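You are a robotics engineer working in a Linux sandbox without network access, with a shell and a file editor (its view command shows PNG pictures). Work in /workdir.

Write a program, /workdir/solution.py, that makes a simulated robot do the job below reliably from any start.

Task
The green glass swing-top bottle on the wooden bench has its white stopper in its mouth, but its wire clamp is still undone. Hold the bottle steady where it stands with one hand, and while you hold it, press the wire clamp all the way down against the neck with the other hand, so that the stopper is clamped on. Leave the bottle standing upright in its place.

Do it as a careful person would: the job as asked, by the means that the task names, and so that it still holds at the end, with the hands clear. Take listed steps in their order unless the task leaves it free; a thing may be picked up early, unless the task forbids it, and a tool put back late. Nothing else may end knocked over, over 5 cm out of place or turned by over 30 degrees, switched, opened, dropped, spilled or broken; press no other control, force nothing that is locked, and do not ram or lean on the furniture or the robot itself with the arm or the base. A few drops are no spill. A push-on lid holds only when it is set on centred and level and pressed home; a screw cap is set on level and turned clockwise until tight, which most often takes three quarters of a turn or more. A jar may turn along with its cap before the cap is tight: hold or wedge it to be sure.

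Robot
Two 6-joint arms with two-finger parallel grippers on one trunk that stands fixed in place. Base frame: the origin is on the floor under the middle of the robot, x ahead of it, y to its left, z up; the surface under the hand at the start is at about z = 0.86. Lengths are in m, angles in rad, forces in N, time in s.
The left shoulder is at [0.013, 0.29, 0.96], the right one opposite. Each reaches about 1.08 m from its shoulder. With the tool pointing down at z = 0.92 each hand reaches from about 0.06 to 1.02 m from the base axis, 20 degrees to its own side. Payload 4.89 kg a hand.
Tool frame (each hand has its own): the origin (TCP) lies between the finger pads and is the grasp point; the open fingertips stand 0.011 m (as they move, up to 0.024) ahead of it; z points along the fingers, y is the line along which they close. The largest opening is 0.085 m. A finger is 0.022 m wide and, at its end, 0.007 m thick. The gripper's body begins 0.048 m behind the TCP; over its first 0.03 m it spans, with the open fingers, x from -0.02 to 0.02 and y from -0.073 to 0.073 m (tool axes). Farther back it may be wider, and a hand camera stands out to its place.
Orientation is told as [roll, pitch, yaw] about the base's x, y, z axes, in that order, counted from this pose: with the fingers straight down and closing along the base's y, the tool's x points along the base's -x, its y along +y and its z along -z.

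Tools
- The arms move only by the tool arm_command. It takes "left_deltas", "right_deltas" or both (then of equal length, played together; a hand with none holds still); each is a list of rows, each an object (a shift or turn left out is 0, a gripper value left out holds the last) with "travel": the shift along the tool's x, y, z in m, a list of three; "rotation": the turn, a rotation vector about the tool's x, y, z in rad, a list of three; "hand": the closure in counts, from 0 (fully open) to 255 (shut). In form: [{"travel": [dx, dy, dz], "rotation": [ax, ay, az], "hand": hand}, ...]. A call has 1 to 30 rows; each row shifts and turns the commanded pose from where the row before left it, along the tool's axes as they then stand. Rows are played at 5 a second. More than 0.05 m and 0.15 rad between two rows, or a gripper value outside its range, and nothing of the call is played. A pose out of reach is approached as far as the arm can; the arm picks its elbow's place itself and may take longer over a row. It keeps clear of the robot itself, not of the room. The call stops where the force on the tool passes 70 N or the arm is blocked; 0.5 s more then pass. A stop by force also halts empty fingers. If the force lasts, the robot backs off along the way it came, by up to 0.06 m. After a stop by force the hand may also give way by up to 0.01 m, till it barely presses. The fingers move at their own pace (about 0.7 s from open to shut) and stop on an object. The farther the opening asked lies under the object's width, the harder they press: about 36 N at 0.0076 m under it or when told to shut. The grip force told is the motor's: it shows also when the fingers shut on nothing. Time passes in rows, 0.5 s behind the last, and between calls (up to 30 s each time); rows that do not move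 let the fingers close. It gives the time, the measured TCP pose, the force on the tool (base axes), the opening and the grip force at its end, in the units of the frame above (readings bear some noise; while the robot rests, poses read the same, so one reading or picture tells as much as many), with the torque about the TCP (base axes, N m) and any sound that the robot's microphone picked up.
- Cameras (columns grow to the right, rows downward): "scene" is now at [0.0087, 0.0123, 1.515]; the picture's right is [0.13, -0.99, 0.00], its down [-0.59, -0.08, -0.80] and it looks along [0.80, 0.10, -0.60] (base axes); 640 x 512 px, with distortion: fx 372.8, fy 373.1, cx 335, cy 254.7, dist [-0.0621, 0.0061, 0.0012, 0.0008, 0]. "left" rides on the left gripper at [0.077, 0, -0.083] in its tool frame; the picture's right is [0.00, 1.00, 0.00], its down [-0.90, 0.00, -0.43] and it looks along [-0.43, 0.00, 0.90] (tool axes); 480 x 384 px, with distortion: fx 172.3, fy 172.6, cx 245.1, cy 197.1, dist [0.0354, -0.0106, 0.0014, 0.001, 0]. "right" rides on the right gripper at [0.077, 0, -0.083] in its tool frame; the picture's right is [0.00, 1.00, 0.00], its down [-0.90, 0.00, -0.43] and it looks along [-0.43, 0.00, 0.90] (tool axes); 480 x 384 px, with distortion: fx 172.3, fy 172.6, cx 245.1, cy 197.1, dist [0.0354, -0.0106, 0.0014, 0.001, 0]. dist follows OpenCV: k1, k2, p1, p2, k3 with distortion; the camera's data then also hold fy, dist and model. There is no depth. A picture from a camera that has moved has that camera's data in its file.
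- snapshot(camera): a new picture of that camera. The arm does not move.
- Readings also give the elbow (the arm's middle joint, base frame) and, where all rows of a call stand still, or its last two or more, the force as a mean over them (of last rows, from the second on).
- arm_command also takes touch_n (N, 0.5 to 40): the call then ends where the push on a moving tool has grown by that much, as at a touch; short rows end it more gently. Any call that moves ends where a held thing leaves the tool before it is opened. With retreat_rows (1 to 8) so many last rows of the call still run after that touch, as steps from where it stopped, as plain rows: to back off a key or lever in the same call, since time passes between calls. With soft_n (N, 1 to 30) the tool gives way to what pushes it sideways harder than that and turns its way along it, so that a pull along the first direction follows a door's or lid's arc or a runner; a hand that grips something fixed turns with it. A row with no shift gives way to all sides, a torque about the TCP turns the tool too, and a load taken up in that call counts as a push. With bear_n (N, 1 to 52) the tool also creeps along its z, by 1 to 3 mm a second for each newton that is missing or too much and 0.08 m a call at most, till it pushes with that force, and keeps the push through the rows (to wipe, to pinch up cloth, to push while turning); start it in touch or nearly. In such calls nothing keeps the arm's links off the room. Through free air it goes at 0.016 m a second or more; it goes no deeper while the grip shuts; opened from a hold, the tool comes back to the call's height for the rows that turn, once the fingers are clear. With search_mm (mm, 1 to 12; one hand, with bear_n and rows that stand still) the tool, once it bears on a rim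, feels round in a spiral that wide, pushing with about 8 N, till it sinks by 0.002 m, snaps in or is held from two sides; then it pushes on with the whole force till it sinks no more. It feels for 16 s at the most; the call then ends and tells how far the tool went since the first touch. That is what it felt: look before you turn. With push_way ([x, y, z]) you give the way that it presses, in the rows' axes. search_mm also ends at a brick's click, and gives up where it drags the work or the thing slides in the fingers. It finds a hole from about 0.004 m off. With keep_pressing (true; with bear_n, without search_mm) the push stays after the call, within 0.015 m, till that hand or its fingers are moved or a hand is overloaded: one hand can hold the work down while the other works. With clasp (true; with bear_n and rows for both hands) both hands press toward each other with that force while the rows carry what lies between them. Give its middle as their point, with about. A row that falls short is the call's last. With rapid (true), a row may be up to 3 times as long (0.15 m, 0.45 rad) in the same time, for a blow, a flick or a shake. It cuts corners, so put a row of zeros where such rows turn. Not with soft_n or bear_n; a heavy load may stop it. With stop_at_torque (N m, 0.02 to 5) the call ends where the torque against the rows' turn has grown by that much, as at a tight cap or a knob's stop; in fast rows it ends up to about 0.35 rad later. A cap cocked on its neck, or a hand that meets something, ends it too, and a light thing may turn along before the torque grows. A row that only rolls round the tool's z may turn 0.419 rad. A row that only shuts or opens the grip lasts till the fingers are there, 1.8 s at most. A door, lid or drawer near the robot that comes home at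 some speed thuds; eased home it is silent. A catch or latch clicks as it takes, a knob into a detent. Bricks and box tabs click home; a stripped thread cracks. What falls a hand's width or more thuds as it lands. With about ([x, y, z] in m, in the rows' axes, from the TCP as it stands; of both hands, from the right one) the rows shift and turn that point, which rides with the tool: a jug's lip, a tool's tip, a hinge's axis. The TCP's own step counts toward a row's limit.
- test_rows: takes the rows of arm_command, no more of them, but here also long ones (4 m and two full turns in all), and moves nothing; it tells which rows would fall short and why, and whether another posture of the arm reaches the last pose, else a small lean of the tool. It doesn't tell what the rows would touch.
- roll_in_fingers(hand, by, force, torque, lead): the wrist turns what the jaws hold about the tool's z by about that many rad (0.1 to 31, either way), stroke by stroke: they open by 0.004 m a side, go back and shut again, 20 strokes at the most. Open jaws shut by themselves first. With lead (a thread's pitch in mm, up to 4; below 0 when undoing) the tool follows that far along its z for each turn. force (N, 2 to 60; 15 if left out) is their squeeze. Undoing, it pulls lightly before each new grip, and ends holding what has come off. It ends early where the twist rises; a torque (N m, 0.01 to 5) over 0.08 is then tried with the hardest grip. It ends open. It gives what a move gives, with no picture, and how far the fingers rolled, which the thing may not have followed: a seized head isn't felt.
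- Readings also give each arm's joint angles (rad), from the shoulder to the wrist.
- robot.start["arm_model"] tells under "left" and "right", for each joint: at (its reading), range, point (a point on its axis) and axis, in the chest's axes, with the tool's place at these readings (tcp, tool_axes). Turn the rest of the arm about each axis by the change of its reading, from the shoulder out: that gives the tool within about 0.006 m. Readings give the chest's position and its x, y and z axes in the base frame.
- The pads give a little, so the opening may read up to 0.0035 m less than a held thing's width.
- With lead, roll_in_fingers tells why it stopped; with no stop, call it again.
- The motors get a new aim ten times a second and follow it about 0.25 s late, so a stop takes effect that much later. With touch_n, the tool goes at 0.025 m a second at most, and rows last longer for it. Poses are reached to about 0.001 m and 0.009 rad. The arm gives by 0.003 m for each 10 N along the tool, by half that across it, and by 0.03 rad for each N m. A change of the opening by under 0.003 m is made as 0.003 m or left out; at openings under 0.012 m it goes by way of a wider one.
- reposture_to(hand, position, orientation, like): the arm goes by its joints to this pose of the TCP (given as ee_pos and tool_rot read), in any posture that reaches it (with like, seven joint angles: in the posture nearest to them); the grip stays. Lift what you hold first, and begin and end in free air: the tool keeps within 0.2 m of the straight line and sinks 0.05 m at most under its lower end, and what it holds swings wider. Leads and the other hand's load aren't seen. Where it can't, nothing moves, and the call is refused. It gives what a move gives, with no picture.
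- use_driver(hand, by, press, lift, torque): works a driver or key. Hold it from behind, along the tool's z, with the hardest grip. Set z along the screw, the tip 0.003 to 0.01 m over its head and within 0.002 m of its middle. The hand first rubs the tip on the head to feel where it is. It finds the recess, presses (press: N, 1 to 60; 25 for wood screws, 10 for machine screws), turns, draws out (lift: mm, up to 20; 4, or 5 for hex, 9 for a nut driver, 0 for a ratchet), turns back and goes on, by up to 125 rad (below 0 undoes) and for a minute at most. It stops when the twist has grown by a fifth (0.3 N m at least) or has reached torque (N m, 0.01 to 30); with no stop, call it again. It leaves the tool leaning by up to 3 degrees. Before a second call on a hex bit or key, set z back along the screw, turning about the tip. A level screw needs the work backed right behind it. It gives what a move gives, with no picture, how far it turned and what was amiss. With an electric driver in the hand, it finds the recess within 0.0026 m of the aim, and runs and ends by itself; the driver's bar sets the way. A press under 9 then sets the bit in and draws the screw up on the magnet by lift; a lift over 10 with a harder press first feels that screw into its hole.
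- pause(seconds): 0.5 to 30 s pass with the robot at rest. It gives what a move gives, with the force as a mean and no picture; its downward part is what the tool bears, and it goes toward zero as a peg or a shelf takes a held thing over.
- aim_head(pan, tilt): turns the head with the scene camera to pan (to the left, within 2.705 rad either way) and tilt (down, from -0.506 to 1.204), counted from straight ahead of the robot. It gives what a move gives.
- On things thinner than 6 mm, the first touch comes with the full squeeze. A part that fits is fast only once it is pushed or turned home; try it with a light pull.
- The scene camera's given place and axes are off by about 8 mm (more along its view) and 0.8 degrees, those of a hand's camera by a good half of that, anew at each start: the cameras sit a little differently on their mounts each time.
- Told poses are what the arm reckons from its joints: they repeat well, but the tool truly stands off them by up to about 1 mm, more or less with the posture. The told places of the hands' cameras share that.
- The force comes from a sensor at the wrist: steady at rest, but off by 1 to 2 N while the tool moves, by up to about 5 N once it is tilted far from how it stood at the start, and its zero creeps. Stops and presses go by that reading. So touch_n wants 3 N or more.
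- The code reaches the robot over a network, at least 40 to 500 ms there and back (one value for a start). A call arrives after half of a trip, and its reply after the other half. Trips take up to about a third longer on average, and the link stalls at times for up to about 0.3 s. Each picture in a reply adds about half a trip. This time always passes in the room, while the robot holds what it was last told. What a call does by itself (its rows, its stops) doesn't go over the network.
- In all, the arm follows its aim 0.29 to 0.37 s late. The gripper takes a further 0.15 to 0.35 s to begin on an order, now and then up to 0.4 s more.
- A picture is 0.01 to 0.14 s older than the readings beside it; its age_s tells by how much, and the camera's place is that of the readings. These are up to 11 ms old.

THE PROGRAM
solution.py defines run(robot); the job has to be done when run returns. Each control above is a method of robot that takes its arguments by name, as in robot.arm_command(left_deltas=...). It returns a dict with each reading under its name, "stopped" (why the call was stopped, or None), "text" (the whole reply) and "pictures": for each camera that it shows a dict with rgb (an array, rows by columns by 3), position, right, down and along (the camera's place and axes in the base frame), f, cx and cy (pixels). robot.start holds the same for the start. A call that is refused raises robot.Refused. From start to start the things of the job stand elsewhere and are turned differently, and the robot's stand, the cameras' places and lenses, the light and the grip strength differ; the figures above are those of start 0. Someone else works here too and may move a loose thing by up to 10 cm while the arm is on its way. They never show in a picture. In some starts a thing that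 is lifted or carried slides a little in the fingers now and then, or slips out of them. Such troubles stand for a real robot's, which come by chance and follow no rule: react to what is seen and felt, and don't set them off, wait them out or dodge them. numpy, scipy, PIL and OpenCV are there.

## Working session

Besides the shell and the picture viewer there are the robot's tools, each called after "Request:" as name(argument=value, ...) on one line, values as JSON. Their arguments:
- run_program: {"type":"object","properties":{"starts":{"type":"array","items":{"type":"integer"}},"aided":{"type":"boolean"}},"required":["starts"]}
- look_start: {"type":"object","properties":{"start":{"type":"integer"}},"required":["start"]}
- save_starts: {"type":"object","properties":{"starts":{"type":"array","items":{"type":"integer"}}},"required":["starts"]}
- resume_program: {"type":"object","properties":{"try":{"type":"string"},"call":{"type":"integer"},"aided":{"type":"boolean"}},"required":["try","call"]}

Start 0 reads:
t: 0.0
left_ee_pos: [0.4554, 0.1332, 1.2268]
left_tool_rot: [0.0, -0.002, 0.0]
left_force: [0.0, 0.0, 0.0]
left_moment: [0.0, 0.0, 0.0]
left_width: 0.0851
left_grip_force: 0.0
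left_joint angles: [0.351, -0.031, 0.0, 1.388, 1.358, 1.573, 0.351]
left_elbow: [0.045, 0.418, 1.385]
right_ee_pos: [0.4181, -0.2237, 1.2499]
right_tool_rot: [0.0, -0.002, 0.002]
right_force: [0.0, 0.0, 0.0]
right_moment: [0.0, 0.0, 0.0]
right_width: 0.0851
right_grip_force: 0.1
right_joint angles: [0.166, -0.211, 0.0, 1.482, 1.271, 1.571, 0.166]
right_elbow: [-0.0288, -0.4279, 1.3759]
chest position: [-0.0001, -0.0001, 0.9601]
chest axes: [[1.0, 0.0004, 0.0], [-0.0004, 1.0, 0.0], [0.0, 0.0, 1.0]]
head pan, tilt: [0.129, 0.641]
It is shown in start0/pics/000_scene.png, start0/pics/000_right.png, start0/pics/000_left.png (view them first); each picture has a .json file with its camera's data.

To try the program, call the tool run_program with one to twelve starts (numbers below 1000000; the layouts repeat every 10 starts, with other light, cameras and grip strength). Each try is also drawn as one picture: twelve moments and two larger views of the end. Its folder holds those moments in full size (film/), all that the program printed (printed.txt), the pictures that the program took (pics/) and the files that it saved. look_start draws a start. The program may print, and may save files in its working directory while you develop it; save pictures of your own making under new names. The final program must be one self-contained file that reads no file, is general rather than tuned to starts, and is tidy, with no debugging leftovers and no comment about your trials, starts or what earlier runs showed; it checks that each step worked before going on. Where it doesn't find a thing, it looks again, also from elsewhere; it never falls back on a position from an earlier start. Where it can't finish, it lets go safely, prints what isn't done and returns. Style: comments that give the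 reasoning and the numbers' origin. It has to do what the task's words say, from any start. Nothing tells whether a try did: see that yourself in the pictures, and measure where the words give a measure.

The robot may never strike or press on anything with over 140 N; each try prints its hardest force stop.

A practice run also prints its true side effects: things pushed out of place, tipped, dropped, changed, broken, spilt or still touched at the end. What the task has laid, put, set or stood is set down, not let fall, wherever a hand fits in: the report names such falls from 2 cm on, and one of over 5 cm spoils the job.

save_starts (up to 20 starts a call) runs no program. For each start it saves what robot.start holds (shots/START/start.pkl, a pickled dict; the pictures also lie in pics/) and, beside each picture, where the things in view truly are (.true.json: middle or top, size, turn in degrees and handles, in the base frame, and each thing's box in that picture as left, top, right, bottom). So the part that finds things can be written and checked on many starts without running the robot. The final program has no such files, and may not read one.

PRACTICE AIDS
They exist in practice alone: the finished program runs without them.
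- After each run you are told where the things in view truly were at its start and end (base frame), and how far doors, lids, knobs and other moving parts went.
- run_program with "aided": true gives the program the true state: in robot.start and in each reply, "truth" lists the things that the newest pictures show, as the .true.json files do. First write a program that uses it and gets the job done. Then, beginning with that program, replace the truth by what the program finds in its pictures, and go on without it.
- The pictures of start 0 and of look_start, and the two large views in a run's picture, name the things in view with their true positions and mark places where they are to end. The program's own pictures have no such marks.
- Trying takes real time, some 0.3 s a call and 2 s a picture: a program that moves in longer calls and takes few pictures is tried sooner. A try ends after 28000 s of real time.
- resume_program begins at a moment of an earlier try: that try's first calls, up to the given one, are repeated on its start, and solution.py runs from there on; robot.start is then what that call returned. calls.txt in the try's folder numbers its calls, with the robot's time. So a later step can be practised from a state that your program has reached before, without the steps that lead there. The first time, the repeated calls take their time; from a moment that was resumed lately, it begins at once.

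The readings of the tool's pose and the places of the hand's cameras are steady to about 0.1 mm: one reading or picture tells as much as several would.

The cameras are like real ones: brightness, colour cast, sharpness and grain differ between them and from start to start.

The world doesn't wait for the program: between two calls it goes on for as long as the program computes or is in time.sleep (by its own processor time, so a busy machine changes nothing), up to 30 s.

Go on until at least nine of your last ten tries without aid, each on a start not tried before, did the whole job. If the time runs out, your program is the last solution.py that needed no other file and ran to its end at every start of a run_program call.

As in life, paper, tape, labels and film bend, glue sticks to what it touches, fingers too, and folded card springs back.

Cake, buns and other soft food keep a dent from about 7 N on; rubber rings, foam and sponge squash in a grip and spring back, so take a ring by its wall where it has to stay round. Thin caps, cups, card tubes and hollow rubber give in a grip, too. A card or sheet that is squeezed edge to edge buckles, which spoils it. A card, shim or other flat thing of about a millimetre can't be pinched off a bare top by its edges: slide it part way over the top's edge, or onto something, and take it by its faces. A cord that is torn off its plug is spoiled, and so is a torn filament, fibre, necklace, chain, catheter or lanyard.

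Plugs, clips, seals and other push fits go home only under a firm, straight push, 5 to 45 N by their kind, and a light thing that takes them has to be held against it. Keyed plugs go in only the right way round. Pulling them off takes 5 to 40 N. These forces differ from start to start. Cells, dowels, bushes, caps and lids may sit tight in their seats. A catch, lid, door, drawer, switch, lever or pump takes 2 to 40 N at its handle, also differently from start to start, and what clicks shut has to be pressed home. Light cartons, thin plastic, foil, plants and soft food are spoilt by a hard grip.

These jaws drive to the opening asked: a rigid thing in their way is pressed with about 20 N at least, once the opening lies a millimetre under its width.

```bash
cd /workdir; ls -laR . | head -50; cat start0/pics/*.json; nproc; python3 -c "import cv2, scipy, numpy; print(cv2.__version__, scipy.__version__, numpy.__version__)"
```

```text
.:
total 16
drwxr-xr-x  4 agent agent 4096 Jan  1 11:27 .
drwxr-xr-x 22 root  root  4096 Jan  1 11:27 ..
drwxr-xr-x  2 agent agent 4096 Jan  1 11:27 pics
drwxr-xr-x  3 agent agent 4096 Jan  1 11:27 start0

./pics:
total 8
drwxr-xr-x 2 agent agent 4096 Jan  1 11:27 .
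drwxr-xr-x 4 agent agent 4096 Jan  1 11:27 ..

./start0:
total 12
drwxr-xr-x 3 agent agent 4096 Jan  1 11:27 .
drwxr-xr-x 4 agent agent 4096 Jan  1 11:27 ..
drwxr-xr-x 2 agent agent 4096 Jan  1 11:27 pics

./start0/pics:
total 992
drwxr-xr-x 2 agent agent   4096 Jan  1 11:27 .
drwxr-xr-x 3 agent agent   4096 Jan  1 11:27 ..
-rw-r--r-- 1 agent agent    271 Jan  1  1970 000_left.json
-rw-r--r-- 1 agent agent 259468 Jan  1  1970 000_left.png
-rw-r--r-- 1 agent agent    274 Jan  1  1970 000_right.json
-rw-r--r-- 1 agent agent 266564 Jan  1  1970 000_right.png
-rw-r--r-- 1 agent agent    273 Jan  1  1970 000_scene.json
-rw-r--r-- 1 agent agent 462278 Jan  1  1970 000_scene.png
{"position": [0.3779, 0.1328, 1.3099], "right": [-0.0018, 1.0, -0.0004], "down": [0.902, 0.0018, 0.4317], "along": [0.4317, 0.0004, -0.902], "f": 172.3, "cx": 245.1, "cy": 197.1, "fy": 172.6, "dist": [0.0354, -0.0106, 0.0014, 0.001, 0], "model": "radial", "age_s": 0.117}{"position": [0.3415, -0.2236, 1.3331], "right": [-0.0029, 1.0, -0.0005], "down": [0.9022, 0.0028, 0.4312], "along": [0.4312, 0.0008, -0.9023], "f": 172.3, "cx": 245.1, "cy": 197.1, "fy": 172.6, "dist": [0.0354, -0.0106, 0.0014, 0.001, 0], "model": "radial", "age_s": 0.128}{"position": [0.0087, 0.0123, 1.515], "right": [0.1289, -0.9917, 0.0], "down": [-0.5924, -0.077, -0.802], "along": [0.7953, 0.1034, -0.5973], "f": 372.8, "cx": 335.0, "cy": 254.7, "fy": 373.1, "dist": [-0.0621, 0.0061, 0.0012, 0.0008, 0], "model": "radial", "age_s": 0.132}2
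4.12.0 1.16.1 2.3.5
```

View /workdir/start0/pics/000_scene.png

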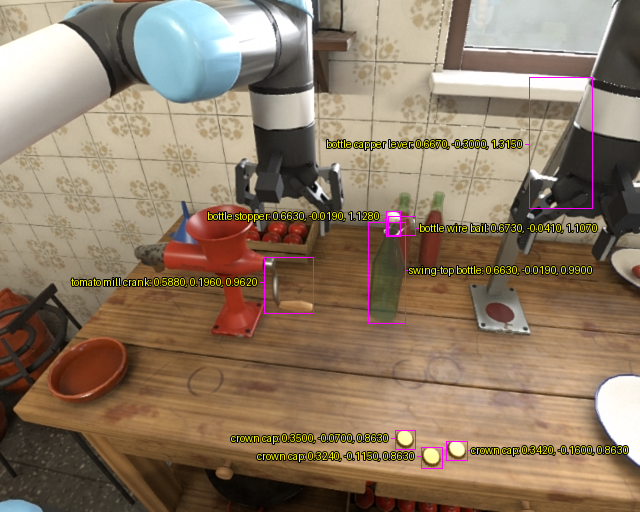

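View /workdir/start0/pics/000_right.png

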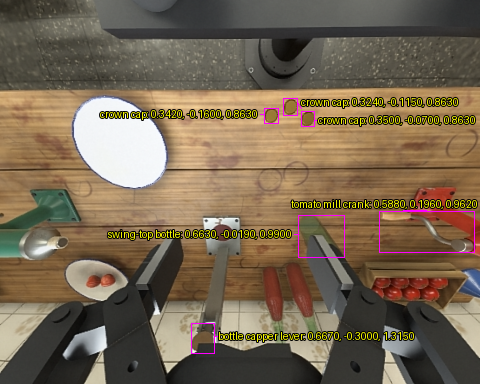

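View /workdir/start0/pics/000_left.png

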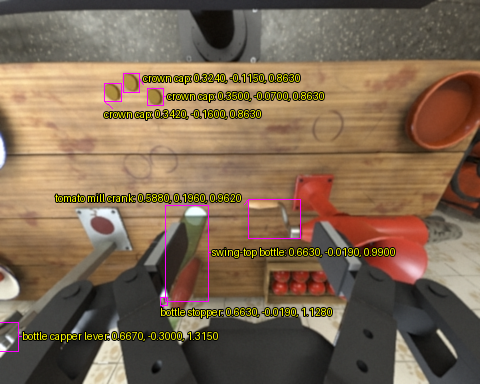

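Request:
save_starts(starts=[0,1,2,3,4,5,6,7,8,9,10,11,12,13,14,15,16,17,18,19])

```text
shots/0: start.pkl, pics/000_scene.true.json, pics/000_right.true.json, pics/000_left.true.json
shots/1: start.pkl, pics/000_scene.true.json, pics/000_right.true.json, pics/000_left.true.json
shots/2: start.pkl, pics/000_scene.true.json, pics/000_right.true.json, pics/000_left.true.json
shots/3: start.pkl, pics/000_scene.true.json, pics/000_right.true.json, pics/000_left.true.json
shots/4: start.pkl, pics/000_scene.true.json, pics/000_right.true.json, pics/000_left.true.json
shots/5: start.pkl, pics/000_scene.true.json, pics/000_right.true.json, pics/000_left.true.json
shots/6: start.pkl, pics/000_scene.true.json, pics/000_right.true.json, pics/000_left.true.json
shots/7: start.pkl, pics/000_scene.true.json, pics/000_right.true.json, pics/000_left.true.json
shots/8: start.pkl, pics/000_scene.true.json, pics/000_right.true.json, pics/000_left.true.json
shots/9: start.pkl, pics/000_scene.true.json, pics/000_right.true.json, pics/000_left.true.json
shots/10: start.pkl, pics/000_scene.true.json, pics/000_right.true.json, pics/000_left.true.json
shots/11: start.pkl, pics/000_scene.true.json, pics/000_right.true.json, pics/000_left.true.json
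shots/12: start.pkl, pics/000_scene.true.json, pics/000_right.true.json, pics/000_left.true.json
shots/13: start.pkl, pics/000_scene.true.json, pics/000_right.true.json, pics/000_left.true.json
shots/14: start.pkl, pics/000_scene.true.json, pics/000_right.true.json, pics/000_left.true.json
shots/15: start.pkl, pics/000_scene.true.json, pics/000_right.true.json, pics/000_left.true.json
shots/16: start.pkl, pics/000_scene.true.json, pics/000_right.true.json, pics/000_left.true.json
shots/17: start.pkl, pics/000_scene.true.json, pics/000_right.true.json, pics/000_left.true.json
shots/18: start.pkl, pics/000_scene.true.json, pics/000_right.true.json, pics/000_left.true.json
shots/19: start.pkl, pics/000_scene.true.json, pics/000_right.true.json, pics/000_left.true.json
```

```bash
cd /workdir; cat shots/0/pics/000_scene.true.json; echo; ls shots/0/pics; python3 -c "
import pickle,json
s=pickle.load(open('shots/0/start.pkl','rb'))
for k,v in s.items():
    if k=='pictures':
        for c,p in v.items(): print(c,{a:(b if a!='rgb' else b.shape) for a,b in p.items()})
    else: print(k,repr(v))
for i in range(20):
    t=json.load(open(f'shots/{i}/pics/000_scene.true.json'))
    print(i)
    for o in (t if isinstance(t,list) else t['things']):
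        if 'cap' not in o['name'] or 'capper' in o['name']: print('   ',o)
"
```

```text
{"time_s": 0.0, "things": [{"name": "swing-top bottle", "centre": [0.663, -0.019, 0.99], "size": [0.072, 0.072, 0.26], "yaw": -156.0, "tilt": 0, "foot_top_z": [0.86, 1.12], "box": [368, 222, 405, 323]}, {"name": "bottle wire bail", "centre": [0.673, -0.041, 1.107], "handles": [[0.681, -0.06, 1.116]], "moves": "turns", "axis": [-0.91, -0.41, 0.0], "pivot": [0.663, -0.019, 1.092], "now": 80.0, "shut_open": [0.0, 80.0], "box": [388, 216, 415, 235]}, {"name": "bottle capper lever", "centre": [0.667, -0.3, 1.315], "handles": [[0.625, -0.3, 1.434]], "moves": "turns", "axis": [0.0, -1.0, 0.0], "pivot": [0.738, -0.3, 1.124], "now": 0.0, "shut_open": [0.0, 73.0], "box": [529, 77, 592, 208]}, {"name": "bottle stopper", "centre": [0.663, -0.019, 1.128], "handles": [[0.663, -0.019, 1.129]], "moves": "turns", "axis": [-0.91, -0.41, 0.0], "pivot": [0.663, -0.019, 1.092], "now": 0.0, "shut_open": [0.0, 115.0], "box": [386, 211, 400, 236]}, {"name": "tomato mill crank", "centre": [0.588, 0.196, 0.962], "handles": [[0.588, 0.173, 0.925]], "moves": "turns", "axis": [0.0, 1.0, 0.0], "pivot": [0.588, 0.234, 1.04], "now": 0.0, "shut_open": [0.0, 360.0], "box": [264, 257, 313, 313]}, {"name": "crown cap", "centre": [0.342, -0.16, 0.863], "size": [0.03, 0.03, 0.006], "yaw": 169.0, "tilt": 0, "foot_top_z": [0.86, 0.866], "box": [446, 441, 467, 460]}, {"name": "crown cap", "centre": [0.324, -0.115, 0.863], "size": [0.03, 0.03, 0.006], "yaw": 117.0, "tilt": 0, "foot_top_z": [0.86, 0.866], "box": [421, 447, 442, 468]}, {"name": "crown cap", "centre": [0.35, -0.07, 0.863], "size": [0.03, 0.03, 0.006], "yaw": 140.0, "tilt": 0, "foot_top_z": [0.86, 0.866], "box": [395, 430, 415, 449]}]}
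000_left.json
000_left.png
000_left.true.json
000_right.json
000_right.png
000_right.true.json
000_scene.json
000_scene.png
000_scene.true.json
stopped None
text 't: 0.0\nleft_ee_pos: [0.4554, 0.1332, 1.2268]\nleft_tool_rot: [0.0, -0.002, 0.0]\nleft_force: [0.0, 0.0, 0.0]\nleft_moment: [0.0, 0.0, 0.0]\nleft_width: 0.0851\nleft_grip_force: 0.0\nleft_joint angles: [0.351, -0.031, 0.0, 1.388, 1.358, 1.573, 0.351]\nleft_elbow: [0.045, 0.418, 1.385]\nright_ee_pos: [0.4181, -0.2237, 1.2499]\nright_tool_rot: [0.0, -0.002, 0.002]\nright_force: [0.0, 0.0, 0.0]\nright_moment: [0.0, 0.0, 0.0]\nright_width: 0.0851\nright_grip_force: 0.1\nright_joint angles: [0.166, -0.211, 0.0, 1.482, 1.271, 1.571, 0.166]\nright_elbow: [-0.0288, -0.4279, 1.3759]\nchest position: [-0.0001, -0.0001, 0.9601]\nchest axes: [[1.0, 0.0004, 0.0], [-0.0004, 1.0, 0.0], [0.0, 0.0, 1.0]]\nhead pan, tilt: [0.129, 0.641]'
t 0.0
left_ee_pos [0.4554, 0.1332, 1.2268]
left_tool_rot [0.0, -0.002, 0.0]
left_force [0.0, 0.0, 0.0]
left_moment [0.0, 0.0, 0.0]
left_width 0.0851
left_grip_force 0.0
left_joint angles [0.351, -0.031, 0.0, 1.388, 1.358, 1.573, 0.351]
left_elbow [0.045, 0.418, 1.385]
right_ee_pos [0.4181, -0.2237, 1.2499]
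right_tool_rot [0.0, -0.002, 0.002]
right_force [0.0, 0.0, 0.0]
right_moment [0.0, 0.0, 0.0]
right_width 0.0851
right_grip_force 0.1
right_joint angles [0.166, -0.211, 0.0, 1.482, 1.271, 1.571, 0.166]
right_elbow [-0.0288, -0.4279, 1.3759]
chest position [-0.0001, -0.0001, 0.9601]
chest axes [[1.0, 0.0004, 0.0], [-0.0004, 1.0, 0.0], [0.0, 0.0, 1.0]]
head pan, tilt [0.129, 0.641]
scene {'position': array([0.0087, 0.0123, 1.515 ]), 'right': array([ 0.1289, -0.9917,  0.    ]), 'down': array([-0.5924, -0.077 , -0.802 ]), 'along': array([ 0.7953,  0.1034, -0.5973]), 'f': 372.8, 'cx': 335.0, 'cy': 254.7, 'fy': 373.1, 'dist': array([-0.0621,  0.0061,  0.0012,  0.0008,  0.    ]), 'model': 'radial', 'age_s': 0.132, 'rgb': (512, 640, 3)}
right {'position': array([ 0.3415, -0.2236,  1.3331]), 'right': array([-2.9e-03,  1.0e+00, -5.0e-04]), 'down': array([0.9022, 0.0028, 0.4312]), 'along': array([ 4.312e-01,  8.000e-04, -9.023e-01]), 'f': 172.3, 'cx': 245.1, 'cy': 197.1, 'fy': 172.6, 'dist': array([ 0.0354, -0.0106,  0.0014,  0.001 ,  0.    ]), 'model': 'radial', 'age_s': 0.128, 'rgb': (384, 480, 3)}
left {'position': array([0.3779, 0.1328, 1.3099]), 'right': array([-1.8e-03,  1.0e+00, -4.0e-04]), 'down': array([0.902 , 0.0018, 0.4317]), 'along': array([ 4.317e-01,  4.000e-04, -9.020e-01]), 'f': 172.3, 'cx': 245.1, 'cy': 197.1, 'fy': 172.6, 'dist': array([ 0.0354, -0.0106,  0.0014,  0.001 ,  0.    ]), 'model': 'radial', 'age_s': 0.117, 'rgb': (384, 480, 3)}
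arm_model {'left': {'at': [0.35046, -0.03176, 0.0, 1.38701, 1.35699, 1.57219, 0.35046], 'range': [[-2.96706, 2.96706], [-1.65806, 1.95477], [0.0, 0.0], [0.03491, 2.86234], [-1.15192, 4.76475], [-2.96706, 2.96706], [-3.05433, 3.05433]], 'point': [[0.06, 0.42, 0.0], [0.0126, 0.2904, 0.0], [0.0126, 0.2904, 0.0], [0.0449, 0.4181, 0.4248], [0.4045, 0.2866, 0.5086], [0.3609, 0.1673, 0.5086], [0.4551, 0.133, 0.4088]], 'axis': [[0.0, 0.0, -1.0], [0.3434, 0.9392, 0.0], [0.0, 0.0, 0.0], [0.3434, 0.9392, 0.0], [-0.3434, -0.9392, 0.0], [0.9392, -0.3434, 0.0018], [-0.0022, -0.0006, 1.0]], 'slides': [False, False, False, False, False, False, False], 'tcp': [0.4554, 0.1331, 0.2668], 'tool_axes': [[-1.0, 0.0001, -0.0022], [0.0001, 1.0, 0.0006], [0.0022, 0.0006, -1.0]]}, 'right': {'at': [0.16633, -0.21188, 0.0, 1.48109, 1.27095, 1.57045, 0.16546], 'range': [[-2.96706, 2.96706], [-1.65806, 1.95477], [0.0, 0.0], [0.03491, 2.86234], [-1.15192, 4.76475], [-2.96706, 2.96706], [-3.05433, 3.05433]], 'point': [[0.06, -0.42, 0.0], [0.0372, -0.2839, 0.0], [0.0372, -0.2839, 0.0], [-0.0293, -0.4279, 0.4155], [0.3399, -0.3659, 0.5319], [0.3189, -0.2407, 0.5319], [0.4176, -0.2241, 0.4321]], 'axis': [[0.0, 0.0, 1.0], [-0.1656, 0.9862, 0.0], [0.0, 0.0, 0.0], [-0.1656, 0.9862, 0.0], [0.1656, -0.9862, 0.0], [-0.9862, -0.1656, -0.0016], [0.0015, 0.0005, -1.0]], 'slides': [False, False, False, False, False, False, False], 'tcp': [0.4179, -0.224, 0.29], 'tool_axes': [[-1.0, -0.0009, -0.0015], [-0.0009, 1.0, 0.0005], [0.0015, 0.0005, -1.0]]}}
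0
    {'name': 'swing-top bottle', 'centre': [0.663, -0.019, 0.99], 'size': [0.072, 0.072, 0.26], 'yaw': -156.0, 'tilt': 0, 'foot_top_z': [0.86, 1.12], 'box': [368, 222, 405, 323]}
    {'name': 'bottle wire bail', 'centre': [0.673, -0.041, 1.107], 'handles': [[0.681, -0.06, 1.116]], 'moves': 'turns', 'axis': [-0.91, -0.41, 0.0], 'pivot': [0.663, -0.019, 1.092], 'now': 80.0, 'shut_open': [0.0, 80.0], 'box': [388, 216, 415, 235]}
    {'name': 'bottle capper lever', 'centre': [0.667, -0.3, 1.315], 'handles': [[0.625, -0.3, 1.434]], 'moves': 'turns', 'axis': [0.0, -1.0, 0.0], 'pivot': [0.738, -0.3, 1.124], 'now': 0.0, 'shut_open': [0.0, 73.0], 'box': [529, 77, 592, 208]}
    {'name': 'bottle stopper', 'centre': [0.663, -0.019, 1.128], 'handles': [[0.663, -0.019, 1.129]], 'moves': 'turns', 'axis': [-0.91, -0.41, 0.0], 'pivot': [0.663, -0.019, 1.092], 'now': 0.0, 'shut_open': [0.0, 115.0], 'box': [386, 211, 400, 236]}
    {'name': 'tomato mill crank', 'centre': [0.588, 0.196, 0.962], 'handles': [[0.588, 0.173, 0.925]], 'moves': 'turns', 'axis': [0.0, 1.0, 0.0], 'pivot': [0.588, 0.234, 1.04], 'now': 0.0, 'shut_open': [0.0, 360.0], 'box': [264, 257, 313, 313]}
1
    {'name': 'swing-top bottle', 'centre': [0.747, -0.007, 0.99], 'size': [0.072, 0.072, 0.26], 'yaw': 85.0, 'tilt': 0, 'foot_top_z': [0.86, 1.12], 'box': [384, 154, 417, 239]}
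    {'name': 'bottle wire bail', 'centre': [0.722, -0.005, 1.107], 'handles': [[0.702, -0.003, 1.116]], 'moves': 'turns', 'axis': [0.09, 1.0, 0.0], 'pivot': [0.747, -0.007, 1.092], 'now': 80.0, 'shut_open': [0.0, 80.0]}
    {'name': 'tomato mill crank', 'centre': [0.588, 0.196, 0.962], 'handles': [[0.588, 0.173, 0.925]], 'moves': 'turns', 'axis': [0.0, 1.0, 0.0], 'pivot': [0.588, 0.234, 1.04], 'now': 0.0, 'shut_open': [0.0, 360.0], 'box': [300, 199, 339, 247]}
    {'name': 'bottle capper lever', 'centre': [0.666, -0.3, 1.315], 'handles': [[0.625, -0.3, 1.434]], 'moves': 'turns', 'axis': [0.0, -1.0, 0.0], 'pivot': [0.738, -0.3, 1.124], 'now': 0.0, 'shut_open': [0.0, 73.0], 'box': [528, 150, 554, 176]}
    {'name': 'bottle stopper', 'centre': [0.747, -0.007, 1.128], 'handles': [[0.747, -0.007, 1.129]], 'moves': 'turns', 'axis': [0.09, 1.0, 0.0], 'pivot': [0.747, -0.007, 1.092], 'now': 0.0, 'shut_open': [0.0, 115.0], 'box': [401, 147, 419, 165]}
2
    {'name': 'swing-top bottle', 'centre': [0.517, 0.034, 0.99], 'size': [0.072, 0.072, 0.26], 'yaw': 145.0, 'tilt': 0, 'foot_top_z': [0.86, 1.12], 'box': [249, 165, 291, 263]}
    {'name': 'bottle wire bail', 'centre': [0.503, 0.014, 1.107], 'handles': [[0.491, -0.003, 1.116]], 'moves': 'turns', 'axis': [-0.82, 0.57, 0.0], 'pivot': [0.517, 0.034, 1.092], 'now': 80.0, 'shut_open': [0.0, 80.0], 'box': [255, 170, 280, 184]}
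    {'name': 'bottle stopper', 'centre': [0.517, 0.034, 1.128], 'handles': [[0.517, 0.034, 1.129]], 'moves': 'turns', 'axis': [-0.82, 0.57, 0.0], 'pivot': [0.517, 0.034, 1.092], 'now': 0.0, 'shut_open': [0.0, 115.0], 'box': [249, 158, 265, 184]}
    {'name': 'bottle capper lever', 'centre': [0.716, -0.3, 1.315], 'handles': [[0.675, -0.3, 1.434]], 'moves': 'turns', 'axis': [0.0, -1.0, 0.0], 'pivot': [0.788, -0.3, 1.124], 'now': 0.0, 'shut_open': [0.0, 73.0], 'box': [380, -22, 407, 77]}
    {'name': 'tomato mill crank', 'centre': [0.638, 0.196, 0.962], 'handles': [[0.638, 0.173, 0.925]], 'moves': 'turns', 'axis': [0.0, 1.0, 0.0], 'pivot': [0.638, 0.234, 1.04], 'now': 0.0, 'shut_open': [0.0, 360.0], 'box': [172, 169, 229, 215]}
3
    {'name': 'swing-top bottle', 'centre': [0.682, -0.01, 0.99], 'size': [0.072, 0.072, 0.26], 'yaw': 50.0, 'tilt': 0, 'foot_top_z': [0.86, 1.12], 'box': [353, 278, 381, 361]}
    {'name': 'bottle wire bail', 'centre': [0.663, 0.006, 1.107], 'handles': [[0.648, 0.019, 1.116]], 'moves': 'turns', 'axis': [0.64, 0.77, 0.0], 'pivot': [0.682, -0.01, 1.092], 'now': 80.0, 'shut_open': [0.0, 80.0]}
    {'name': 'tomato mill crank', 'centre': [0.588, 0.146, 0.962], 'handles': [[0.588, 0.123, 0.925]], 'moves': 'turns', 'axis': [0.0, 1.0, 0.0], 'pivot': [0.588, 0.184, 1.04], 'now': 0.0, 'shut_open': [0.0, 360.0], 'box': [288, 316, 328, 362]}
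    {'name': 'bottle capper lever', 'centre': [0.666, -0.35, 1.315], 'handles': [[0.625, -0.35, 1.434]], 'moves': 'turns', 'axis': [0.0, -1.0, 0.0], 'pivot': [0.738, -0.35, 1.124], 'now': 0.0, 'shut_open': [0.0, 73.0], 'box': [495, 254, 517, 274]}
    {'name': 'bottle stopper', 'centre': [0.682, -0.01, 1.128], 'handles': [[0.682, -0.01, 1.129]], 'moves': 'turns', 'axis': [0.64, 0.77, 0.0], 'pivot': [0.682, -0.01, 1.092], 'now': 0.0, 'shut_open': [0.0, 115.0], 'box': [363, 270, 376, 288]}
4
    {'name': 'swing-top bottle', 'centre': [0.663, -0.07, 0.99], 'size': [0.072, 0.072, 0.26], 'yaw': 114.0, 'tilt': 0, 'foot_top_z': [0.86, 1.12], 'box': [328, 167, 361, 269]}
    {'name': 'bottle wire bail', 'centre': [0.64, -0.08, 1.107], 'handles': [[0.622, -0.088, 1.116]], 'moves': 'turns', 'axis': [-0.41, 0.91, 0.0], 'pivot': [0.663, -0.07, 1.092], 'now': 80.0, 'shut_open': [0.0, 80.0], 'box': [338, 172, 361, 179]}
    {'name': 'bottle stopper', 'centre': [0.663, -0.07, 1.128], 'handles': [[0.663, -0.07, 1.129]], 'moves': 'turns', 'axis': [-0.41, 0.91, 0.0], 'pivot': [0.663, -0.07, 1.092], 'now': 0.0, 'shut_open': [0.0, 115.0], 'box': [335, 156, 353, 180]}
    {'name': 'bottle capper lever', 'centre': [0.667, -0.35, 1.315], 'handles': [[0.625, -0.35, 1.434]], 'moves': 'turns', 'axis': [0.0, -1.0, 0.0], 'pivot': [0.738, -0.35, 1.124], 'now': 0.0, 'shut_open': [0.0, 73.0], 'box': [464, 80, 503, 145]}
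    {'name': 'tomato mill crank', 'centre': [0.588, 0.146, 0.962], 'handles': [[0.588, 0.123, 0.925]], 'moves': 'turns', 'axis': [0.0, 1.0, 0.0], 'pivot': [0.588, 0.184, 1.04], 'now': 0.0, 'shut_open': [0.0, 360.0], 'box': [218, 222, 275, 274]}
5
    {'name': 'swing-top bottle', 'centre': [0.703, 0.101, 0.99], 'size': [0.072, 0.072, 0.26], 'yaw': 64.0, 'tilt': 0, 'foot_top_z': [0.86, 1.12], 'box': [278, 222, 306, 298]}
    {'name': 'bottle wire bail', 'centre': [0.681, 0.112, 1.107], 'handles': [[0.663, 0.12, 1.116]], 'moves': 'turns', 'axis': [0.43, 0.9, 0.0], 'pivot': [0.703, 0.101, 1.092], 'now': 80.0, 'shut_open': [0.0, 80.0]}
    {'name': 'bottle stopper', 'centre': [0.703, 0.101, 1.128], 'handles': [[0.703, 0.101, 1.129]], 'moves': 'turns', 'axis': [0.43, 0.9, 0.0], 'pivot': [0.703, 0.101, 1.092], 'now': 0.0, 'shut_open': [0.0, 115.0], 'box': [280, 214, 294, 232]}
    {'name': 'tomato mill crank', 'centre': [0.588, 0.246, 0.962], 'handles': [[0.588, 0.223, 0.925]], 'moves': 'turns', 'axis': [0.0, 1.0, 0.0], 'pivot': [0.588, 0.284, 1.04], 'now': 0.0, 'shut_open': [0.0, 360.0], 'box': [212, 268, 258, 310]}
    {'name': 'bottle capper lever', 'centre': [0.666, -0.25, 1.315], 'handles': [[0.625, -0.25, 1.434]], 'moves': 'turns', 'axis': [0.0, -1.0, 0.0], 'pivot': [0.738, -0.25, 1.124], 'now': 0.0, 'shut_open': [0.0, 73.0], 'box': [410, 145, 441, 215]}
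6
    {'name': 'swing-top bottle', 'centre': [0.529, 0.125, 0.99], 'size': [0.072, 0.072, 0.26], 'yaw': 149.0, 'tilt': 0, 'foot_top_z': [0.86, 1.12], 'box': [276, 218, 315, 320]}
    {'name': 'bottle wire bail', 'centre': [0.516, 0.104, 1.107], 'handles': [[0.506, 0.087, 1.116]], 'moves': 'turns', 'axis': [-0.86, 0.52, 0.0], 'pivot': [0.529, 0.125, 1.092], 'now': 80.0, 'shut_open': [0.0, 80.0], 'box': [285, 221, 312, 234]}
    {'name': 'bottle stopper', 'centre': [0.529, 0.125, 1.128], 'handles': [[0.529, 0.125, 1.129]], 'moves': 'turns', 'axis': [-0.86, 0.52, 0.0], 'pivot': [0.529, 0.125, 1.092], 'now': 0.0, 'shut_open': [0.0, 115.0], 'box': [282, 207, 297, 234]}
    {'name': 'bottle capper lever', 'centre': [0.667, -0.3, 1.315], 'handles': [[0.625, -0.3, 1.434]], 'moves': 'turns', 'axis': [0.0, -1.0, 0.0], 'pivot': [0.738, -0.3, 1.124], 'now': 0.0, 'shut_open': [0.0, 73.0], 'box': [489, 86, 545, 174]}
    {'name': 'tomato mill crank', 'centre': [0.588, 0.196, 0.962], 'handles': [[0.588, 0.173, 0.925]], 'moves': 'turns', 'axis': [0.0, 1.0, 0.0], 'pivot': [0.588, 0.234, 1.04], 'now': 0.0, 'shut_open': [0.0, 360.0], 'box': [246, 223, 295, 275]}
7
    {'name': 'swing-top bottle', 'centre': [0.756, 0.104, 0.99], 'size': [0.072, 0.072, 0.26], 'yaw': 126.0, 'tilt': 0, 'foot_top_z': [0.86, 1.12], 'box': [299, 173, 326, 257]}
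    {'name': 'bottle wire bail', 'centre': [0.736, 0.09, 1.107], 'handles': [[0.72, 0.078, 1.116]], 'moves': 'turns', 'axis': [-0.58, 0.81, 0.0], 'pivot': [0.756, 0.104, 1.092], 'now': 80.0, 'shut_open': [0.0, 80.0]}
    {'name': 'tomato mill crank', 'centre': [0.638, 0.196, 0.962], 'handles': [[0.638, 0.173, 0.925]], 'moves': 'turns', 'axis': [0.0, 1.0, 0.0], 'pivot': [0.638, 0.234, 1.04], 'now': 0.0, 'shut_open': [0.0, 360.0], 'box': [254, 218, 296, 263]}
    {'name': 'bottle stopper', 'centre': [0.756, 0.104, 1.128], 'handles': [[0.756, 0.104, 1.129]], 'moves': 'turns', 'axis': [-0.58, 0.81, 0.0], 'pivot': [0.756, 0.104, 1.092], 'now': 0.0, 'shut_open': [0.0, 115.0], 'box': [303, 165, 317, 184]}
    {'name': 'bottle capper lever', 'centre': [0.716, -0.3, 1.315], 'handles': [[0.675, -0.3, 1.434]], 'moves': 'turns', 'axis': [0.0, -1.0, 0.0], 'pivot': [0.788, -0.3, 1.124], 'now': 0.0, 'shut_open': [0.0, 73.0], 'box': [458, 16, 551, 176]}
8
    {'name': 'swing-top bottle', 'centre': [0.479, -0.062, 0.99], 'size': [0.072, 0.072, 0.26], 'yaw': -175.0, 'tilt': 0, 'foot_top_z': [0.86, 1.12], 'box': [295, 160, 330, 262]}
    {'name': 'bottle wire bail', 'centre': [0.481, -0.087, 1.107], 'handles': [[0.483, -0.106, 1.116]], 'moves': 'turns', 'axis': [-1.0, -0.08, 0.0], 'pivot': [0.479, -0.062, 1.092], 'now': 80.0, 'shut_open': [0.0, 80.0], 'box': [309, 155, 336, 179]}
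    {'name': 'bottle capper lever', 'centre': [0.617, -0.35, 1.315], 'handles': [[0.575, -0.35, 1.434]], 'moves': 'turns', 'axis': [0.0, -1.0, 0.0], 'pivot': [0.688, -0.35, 1.124], 'now': 0.0, 'shut_open': [0.0, 73.0], 'box': [430, 41, 448, 86]}
    {'name': 'bottle stopper', 'centre': [0.479, -0.062, 1.128], 'handles': [[0.479, -0.062, 1.129]], 'moves': 'turns', 'axis': [-1.0, -0.08, 0.0], 'pivot': [0.479, -0.062, 1.092], 'now': 0.0, 'shut_open': [0.0, 115.0], 'box': [301, 150, 317, 179]}
    {'name': 'tomato mill crank', 'centre': [0.538, 0.146, 0.962], 'handles': [[0.538, 0.123, 0.925]], 'moves': 'turns', 'axis': [0.0, 1.0, 0.0], 'pivot': [0.538, 0.184, 1.04], 'now': 0.0, 'shut_open': [0.0, 360.0], 'box': [181, 182, 245, 232]}
9
    {'name': 'swing-top bottle', 'centre': [0.677, 0.089, 0.99], 'size': [0.072, 0.072, 0.26], 'yaw': 30.0, 'tilt': 0, 'foot_top_z': [0.86, 1.12], 'box': [258, 250, 292, 344]}
    {'name': 'bottle wire bail', 'centre': [0.664, 0.11, 1.107], 'handles': [[0.654, 0.128, 1.116]], 'moves': 'turns', 'axis': [0.86, 0.51, 0.0], 'pivot': [0.677, 0.089, 1.092], 'now': 80.0, 'shut_open': [0.0, 80.0], 'box': [248, 254, 273, 264]}
    {'name': 'bottle stopper', 'centre': [0.677, 0.089, 1.128], 'handles': [[0.677, 0.089, 1.129]], 'moves': 'turns', 'axis': [0.86, 0.51, 0.0], 'pivot': [0.677, 0.089, 1.092], 'now': 0.0, 'shut_open': [0.0, 115.0], 'box': [262, 242, 275, 264]}
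    {'name': 'tomato mill crank', 'centre': [0.588, 0.146, 0.962], 'handles': [[0.588, 0.123, 0.925]], 'moves': 'turns', 'axis': [0.0, 1.0, 0.0], 'pivot': [0.588, 0.184, 1.04], 'now': 0.0, 'shut_open': [0.0, 360.0], 'box': [223, 300, 274, 349]}
    {'name': 'bottle capper lever', 'centre': [0.666, -0.35, 1.315], 'handles': [[0.625, -0.35, 1.434]], 'moves': 'turns', 'axis': [0.0, -1.0, 0.0], 'pivot': [0.738, -0.35, 1.124], 'now': 0.0, 'shut_open': [0.0, 73.0], 'box': [461, 98, 517, 226]}
    {'name': 'sauce dish', 'centre': [0.388, 0.52, 0.879], 'size': [0.15, 0.15, 0.037], 'yaw': -88.0, 'tilt': 0, 'foot_top_z': [0.86, 0.897], 'box': [-9, 404, 90, 492]}
10
    {'name': 'swing-top bottle', 'centre': [0.663, -0.019, 0.99], 'size': [0.072, 0.072, 0.26], 'yaw': -156.0, 'tilt': 0, 'foot_top_z': [0.86, 1.12], 'box': [402, 171, 441, 255]}
    {'name': 'bottle wire bail', 'centre': [0.673, -0.042, 1.107], 'handles': [[0.681, -0.06, 1.116]], 'moves': 'turns', 'axis': [-0.91, -0.41, 0.0], 'pivot': [0.663, -0.019, 1.092], 'now': 80.0, 'shut_open': [0.0, 80.0], 'box': [430, 171, 453, 187]}
    {'name': 'bottle capper lever', 'centre': [0.666, -0.3, 1.315], 'handles': [[0.625, -0.3, 1.434]], 'moves': 'turns', 'axis': [0.0, -1.0, 0.0], 'pivot': [0.738, -0.3, 1.124], 'now': 0.0, 'shut_open': [0.0, 73.0], 'box': [546, 154, 574, 182]}
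    {'name': 'bottle stopper', 'centre': [0.663, -0.019, 1.128], 'handles': [[0.663, -0.019, 1.129]], 'moves': 'turns', 'axis': [-0.91, -0.41, 0.0], 'pivot': [0.663, -0.019, 1.092], 'now': 0.0, 'shut_open': [0.0, 115.0], 'box': [429, 166, 441, 187]}
    {'name': 'tomato mill crank', 'centre': [0.588, 0.196, 0.962], 'handles': [[0.588, 0.173, 0.925]], 'moves': 'turns', 'axis': [0.0, 1.0, 0.0], 'pivot': [0.588, 0.234, 1.04], 'now': 0.0, 'shut_open': [0.0, 360.0], 'box': [325, 194, 359, 241]}
11
    {'name': 'swing-top bottle', 'centre': [0.747, -0.007, 0.99], 'size': [0.072, 0.072, 0.26], 'yaw': 85.0, 'tilt': 0, 'foot_top_z': [0.86, 1.12], 'box': [377, 226, 403, 299]}
    {'name': 'bottle wire bail', 'centre': [0.722, -0.005, 1.107], 'handles': [[0.702, -0.003, 1.116]], 'moves': 'turns', 'axis': [0.09, 1.0, 0.0], 'pivot': [0.747, -0.007, 1.092], 'now': 80.0, 'shut_open': [0.0, 80.0]}
    {'name': 'bottle capper lever', 'centre': [0.666, -0.3, 1.315], 'handles': [[0.625, -0.3, 1.434]], 'moves': 'turns', 'axis': [0.0, -1.0, 0.0], 'pivot': [0.738, -0.3, 1.124], 'now': 0.0, 'shut_open': [0.0, 73.0], 'box': [514, 188, 533, 238]}
    {'name': 'tomato mill crank', 'centre': [0.588, 0.196, 0.962], 'handles': [[0.588, 0.173, 0.925]], 'moves': 'turns', 'axis': [0.0, 1.0, 0.0], 'pivot': [0.588, 0.234, 1.04], 'now': 0.0, 'shut_open': [0.0, 360.0], 'box': [300, 264, 335, 308]}
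12
    {'name': 'swing-top bottle', 'centre': [0.517, 0.034, 0.99], 'size': [0.072, 0.072, 0.26], 'yaw': 145.0, 'tilt': 0, 'foot_top_z': [0.86, 1.12], 'box': [234, 237, 276, 328]}
    {'name': 'bottle wire bail', 'centre': [0.503, 0.014, 1.107], 'handles': [[0.491, -0.003, 1.116]], 'moves': 'turns', 'axis': [-0.82, 0.57, 0.0], 'pivot': [0.517, 0.034, 1.092], 'now': 80.0, 'shut_open': [0.0, 80.0], 'box': [240, 238, 264, 252]}
    {'name': 'bottle stopper', 'centre': [0.517, 0.034, 1.128], 'handles': [[0.517, 0.034, 1.129]], 'moves': 'turns', 'axis': [-0.82, 0.57, 0.0], 'pivot': [0.517, 0.034, 1.092], 'now': 0.0, 'shut_open': [0.0, 115.0], 'box': [233, 227, 249, 252]}
13
    {'name': 'swing-top bottle', 'centre': [0.682, -0.01, 0.99], 'size': [0.072, 0.072, 0.26], 'yaw': 50.0, 'tilt': 0, 'foot_top_z': [0.86, 1.12], 'box': [255, 280, 287, 366]}
    {'name': 'bottle wire bail', 'centre': [0.663, 0.006, 1.107], 'handles': [[0.648, 0.019, 1.116]], 'moves': 'turns', 'axis': [0.64, 0.77, 0.0], 'pivot': [0.682, -0.01, 1.092], 'now': 80.0, 'shut_open': [0.0, 80.0], 'box': [249, 287, 270, 293]}
    {'name': 'bottle stopper', 'centre': [0.682, -0.01, 1.128], 'handles': [[0.682, -0.01, 1.129]], 'moves': 'turns', 'axis': [0.64, 0.77, 0.0], 'pivot': [0.682, -0.01, 1.092], 'now': 0.0, 'shut_open': [0.0, 115.0], 'box': [258, 274, 271, 292]}
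    {'name': 'bottle capper lever', 'centre': [0.666, -0.35, 1.315], 'handles': [[0.625, -0.35, 1.434]], 'moves': 'turns', 'axis': [0.0, -1.0, 0.0], 'pivot': [0.738, -0.35, 1.124], 'now': 0.0, 'shut_open': [0.0, 73.0], 'box': [379, 122, 427, 259]}
    {'name': 'tomato mill crank', 'centre': [0.588, 0.146, 0.962], 'handles': [[0.588, 0.123, 0.925]], 'moves': 'turns', 'axis': [0.0, 1.0, 0.0], 'pivot': [0.588, 0.184, 1.04], 'now': 0.0, 'shut_open': [0.0, 360.0], 'box': [182, 337, 234, 381]}
14
    {'name': 'swing-top bottle', 'centre': [0.663, -0.07, 0.99], 'size': [0.072, 0.072, 0.26], 'yaw': 114.0, 'tilt': 0, 'foot_top_z': [0.86, 1.12], 'box': [262, 163, 295, 247]}
    {'name': 'bottle wire bail', 'centre': [0.64, -0.08, 1.107], 'handles': [[0.622, -0.088, 1.116]], 'moves': 'turns', 'axis': [-0.41, 0.91, 0.0], 'pivot': [0.663, -0.07, 1.092], 'now': 80.0, 'shut_open': [0.0, 80.0]}
    {'name': 'tomato mill crank', 'centre': [0.588, 0.146, 0.962], 'handles': [[0.588, 0.123, 0.925]], 'moves': 'turns', 'axis': [0.0, 1.0, 0.0], 'pivot': [0.588, 0.184, 1.04], 'now': 0.0, 'shut_open': [0.0, 360.0], 'box': [171, 222, 228, 262]}
    {'name': 'bottle stopper', 'centre': [0.663, -0.07, 1.128], 'handles': [[0.663, -0.07, 1.129]], 'moves': 'turns', 'axis': [-0.41, 0.91, 0.0], 'pivot': [0.663, -0.07, 1.092], 'now': 0.0, 'shut_open': [0.0, 115.0], 'box': [262, 155, 277, 175]}
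    {'name': 'bottle capper lever', 'centre': [0.666, -0.35, 1.315], 'handles': [[0.625, -0.35, 1.434]], 'moves': 'turns', 'axis': [0.0, -1.0, 0.0], 'pivot': [0.738, -0.35, 1.124], 'now': 0.0, 'shut_open': [0.0, 73.0], 'box': [361, 102, 377, 137]}
15
    {'name': 'swing-top bottle', 'centre': [0.703, 0.101, 0.99], 'size': [0.072, 0.072, 0.26], 'yaw': 64.0, 'tilt': 0, 'foot_top_z': [0.86, 1.12], 'box': [279, 242, 306, 323]}
    {'name': 'bottle wire bail', 'centre': [0.681, 0.112, 1.107], 'handles': [[0.663, 0.12, 1.116]], 'moves': 'turns', 'axis': [0.43, 0.9, 0.0], 'pivot': [0.703, 0.101, 1.092], 'now': 80.0, 'shut_open': [0.0, 80.0]}
    {'name': 'bottle capper lever', 'centre': [0.666, -0.25, 1.315], 'handles': [[0.625, -0.25, 1.434]], 'moves': 'turns', 'axis': [0.0, -1.0, 0.0], 'pivot': [0.738, -0.25, 1.124], 'now': 0.0, 'shut_open': [0.0, 73.0], 'box': [445, 137, 457, 164]}
    {'name': 'tomato mill crank', 'centre': [0.588, 0.246, 0.962], 'handles': [[0.588, 0.223, 0.925]], 'moves': 'turns', 'axis': [0.0, 1.0, 0.0], 'pivot': [0.588, 0.284, 1.04], 'now': 0.0, 'shut_open': [0.0, 360.0], 'box': [211, 288, 257, 332]}
    {'name': 'bottle stopper', 'centre': [0.703, 0.101, 1.128], 'handles': [[0.703, 0.101, 1.129]], 'moves': 'turns', 'axis': [0.43, 0.9, 0.0], 'pivot': [0.703, 0.101, 1.092], 'now': 0.0, 'shut_open': [0.0, 115.0], 'box': [281, 234, 296, 250]}
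16
    {'name': 'swing-top bottle', 'centre': [0.529, 0.125, 0.99], 'size': [0.072, 0.072, 0.26], 'yaw': 149.0, 'tilt': 0, 'foot_top_z': [0.86, 1.12], 'box': [319, 256, 351, 351]}
    {'name': 'bottle wire bail', 'centre': [0.516, 0.104, 1.107], 'handles': [[0.506, 0.087, 1.116]], 'moves': 'turns', 'axis': [-0.86, 0.52, 0.0], 'pivot': [0.529, 0.125, 1.092], 'now': 80.0, 'shut_open': [0.0, 80.0], 'box': [329, 260, 355, 271]}
    {'name': 'bottle stopper', 'centre': [0.529, 0.125, 1.128], 'handles': [[0.529, 0.125, 1.129]], 'moves': 'turns', 'axis': [-0.86, 0.52, 0.0], 'pivot': [0.529, 0.125, 1.092], 'now': 0.0, 'shut_open': [0.0, 115.0], 'box': [328, 247, 342, 269]}
    {'name': 'tomato mill crank', 'centre': [0.588, 0.196, 0.962], 'handles': [[0.588, 0.173, 0.925]], 'moves': 'turns', 'axis': [0.0, 1.0, 0.0], 'pivot': [0.588, 0.234, 1.04], 'now': 0.0, 'shut_open': [0.0, 360.0], 'box': [294, 258, 335, 308]}
    {'name': 'bottle capper lever', 'centre': [0.666, -0.3, 1.315], 'handles': [[0.625, -0.3, 1.434]], 'moves': 'turns', 'axis': [0.0, -1.0, 0.0], 'pivot': [0.738, -0.3, 1.124], 'now': 0.0, 'shut_open': [0.0, 73.0], 'box': [520, 60, 642, 232]}
17
    {'name': 'swing-top bottle', 'centre': [0.756, 0.104, 0.99], 'size': [0.072, 0.072, 0.26], 'yaw': 126.0, 'tilt': 0, 'foot_top_z': [0.86, 1.12], 'box': [343, 265, 367, 337]}
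    {'name': 'bottle wire bail', 'centre': [0.736, 0.09, 1.107], 'handles': [[0.72, 0.078, 1.116]], 'moves': 'turns', 'axis': [-0.58, 0.81, 0.0], 'pivot': [0.756, 0.104, 1.092], 'now': 80.0, 'shut_open': [0.0, 80.0]}
    {'name': 'bottle stopper', 'centre': [0.756, 0.104, 1.128], 'handles': [[0.756, 0.104, 1.129]], 'moves': 'turns', 'axis': [-0.58, 0.81, 0.0], 'pivot': [0.756, 0.104, 1.092], 'now': 0.0, 'shut_open': [0.0, 115.0], 'box': [350, 258, 362, 271]}
    {'name': 'tomato mill crank', 'centre': [0.638, 0.196, 0.962], 'handles': [[0.638, 0.173, 0.925]], 'moves': 'turns', 'axis': [0.0, 1.0, 0.0], 'pivot': [0.638, 0.234, 1.04], 'now': 0.0, 'shut_open': [0.0, 360.0], 'box': [302, 300, 337, 344]}
    {'name': 'bottle capper lever', 'centre': [0.716, -0.3, 1.315], 'handles': [[0.675, -0.3, 1.434]], 'moves': 'turns', 'axis': [0.0, -1.0, 0.0], 'pivot': [0.788, -0.3, 1.124], 'now': 0.0, 'shut_open': [0.0, 73.0], 'box': [494, 136, 571, 275]}
18
    {'name': 'swing-top bottle', 'centre': [0.479, -0.062, 0.99], 'size': [0.072, 0.072, 0.26], 'yaw': -175.0, 'tilt': 0, 'foot_top_z': [0.86, 1.12], 'box': [390, 252, 429, 339]}
    {'name': 'bottle wire bail', 'centre': [0.481, -0.087, 1.107], 'handles': [[0.483, -0.106, 1.116]], 'moves': 'turns', 'axis': [-1.0, -0.08, 0.0], 'pivot': [0.479, -0.062, 1.092], 'now': 80.0, 'shut_open': [0.0, 80.0], 'box': [419, 255, 444, 270]}
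    {'name': 'bottle stopper', 'centre': [0.479, -0.062, 1.128], 'handles': [[0.479, -0.062, 1.129]], 'moves': 'turns', 'axis': [-1.0, -0.08, 0.0], 'pivot': [0.479, -0.062, 1.092], 'now': 0.0, 'shut_open': [0.0, 115.0], 'box': [415, 246, 429, 270]}
    {'name': 'bottle capper lever', 'centre': [0.617, -0.35, 1.315], 'handles': [[0.575, -0.35, 1.434]], 'moves': 'turns', 'axis': [0.0, -1.0, 0.0], 'pivot': [0.688, -0.35, 1.124], 'now': 0.0, 'shut_open': [0.0, 73.0], 'box': [528, 41, 686, 223]}
    {'name': 'tomato mill crank', 'centre': [0.538, 0.146, 0.962], 'handles': [[0.538, 0.123, 0.925]], 'moves': 'turns', 'axis': [0.0, 1.0, 0.0], 'pivot': [0.538, 0.184, 1.04], 'now': 0.0, 'shut_open': [0.0, 360.0], 'box': [317, 245, 352, 290]}
19
    {'name': 'swing-top bottle', 'centre': [0.677, 0.089, 0.99], 'size': [0.072, 0.072, 0.26], 'yaw': 30.0, 'tilt': 0, 'foot_top_z': [0.86, 1.12], 'box': [234, 200, 269, 277]}
    {'name': 'bottle wire bail', 'centre': [0.664, 0.11, 1.107], 'handles': [[0.654, 0.128, 1.116]], 'moves': 'turns', 'axis': [0.86, 0.51, 0.0], 'pivot': [0.677, 0.089, 1.092], 'now': 80.0, 'shut_open': [0.0, 80.0], 'box': [223, 204, 245, 212]}
    {'name': 'bottle stopper', 'centre': [0.677, 0.089, 1.128], 'handles': [[0.677, 0.089, 1.129]], 'moves': 'turns', 'axis': [0.86, 0.51, 0.0], 'pivot': [0.677, 0.089, 1.092], 'now': 0.0, 'shut_open': [0.0, 115.0], 'box': [233, 192, 246, 212]}
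    {'name': 'bottle capper lever', 'centre': [0.666, -0.35, 1.315], 'handles': [[0.625, -0.35, 1.434]], 'moves': 'turns', 'axis': [0.0, -1.0, 0.0], 'pivot': [0.738, -0.35, 1.124], 'now': 0.0, 'shut_open': [0.0, 73.0], 'box': [390, 89, 428, 176]}
    {'name': 'tomato mill crank', 'centre': [0.588, 0.146, 0.962], 'handles': [[0.588, 0.123, 0.925]], 'moves': 'turns', 'axis': [0.0, 1.0, 0.0], 'pivot': [0.588, 0.184, 1.04], 'now': 0.0, 'shut_open': [0.0, 360.0], 'box': [206, 244, 254, 284]}
```

```bash
cd /workdir; mkdir -p dev view; cat > dev/mont.py <<'EOF'
import cv2, numpy as np, sys, json
def mont(ims, cols):
    h=max(i.shape[0] for i in ims); w=max(i.shape[1] for i in ims)
    rows=(len(ims)+cols-1)//cols
    M=np.zeros((rows*h,cols*w,3),np.uint8)
    for k,i in enumerate(ims):
        r,c=divmod(k,cols); M[r*h:r*h+i.shape[0],c*w:c*w+i.shape[1]]=i
    return M
EOF
python3 -c "
import sys; sys.path.insert(0,'dev')
from mont import *
ims=[cv2.imread(f'shots/{i}/pics/000_scene.png') for i in range(10)]
for i,m in enumerate(ims): cv2.putText(m,str(i),(5,30),0,1,(0,255,255),2)
cv2.imwrite('view/a.png',mont(ims[:6],3)); cv2.imwrite('view/b.png',mont(ims[6:],2))
cr=[]
for i in range(20):
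    t=json.load(open(f'shots/{i}/pics/000_scene.true.json'))['things']
    b=[o for o in t if o['name']=='swing-top bottle'][0]['box']
    m=cv2.imread(f'shots/{i}/pics/000_scene.png')
    cx=(b[0]+b[2])//2; y=b[1]-25
    cr.append(cv2.resize(m[y:y+140,cx-45:cx+45],None,fx=3,fy=3,interpolation=cv2.INTER_CUBIC))
cv2.imwrite('view/c.png',mont(cr,7))
"
```

```text
(no output)
```

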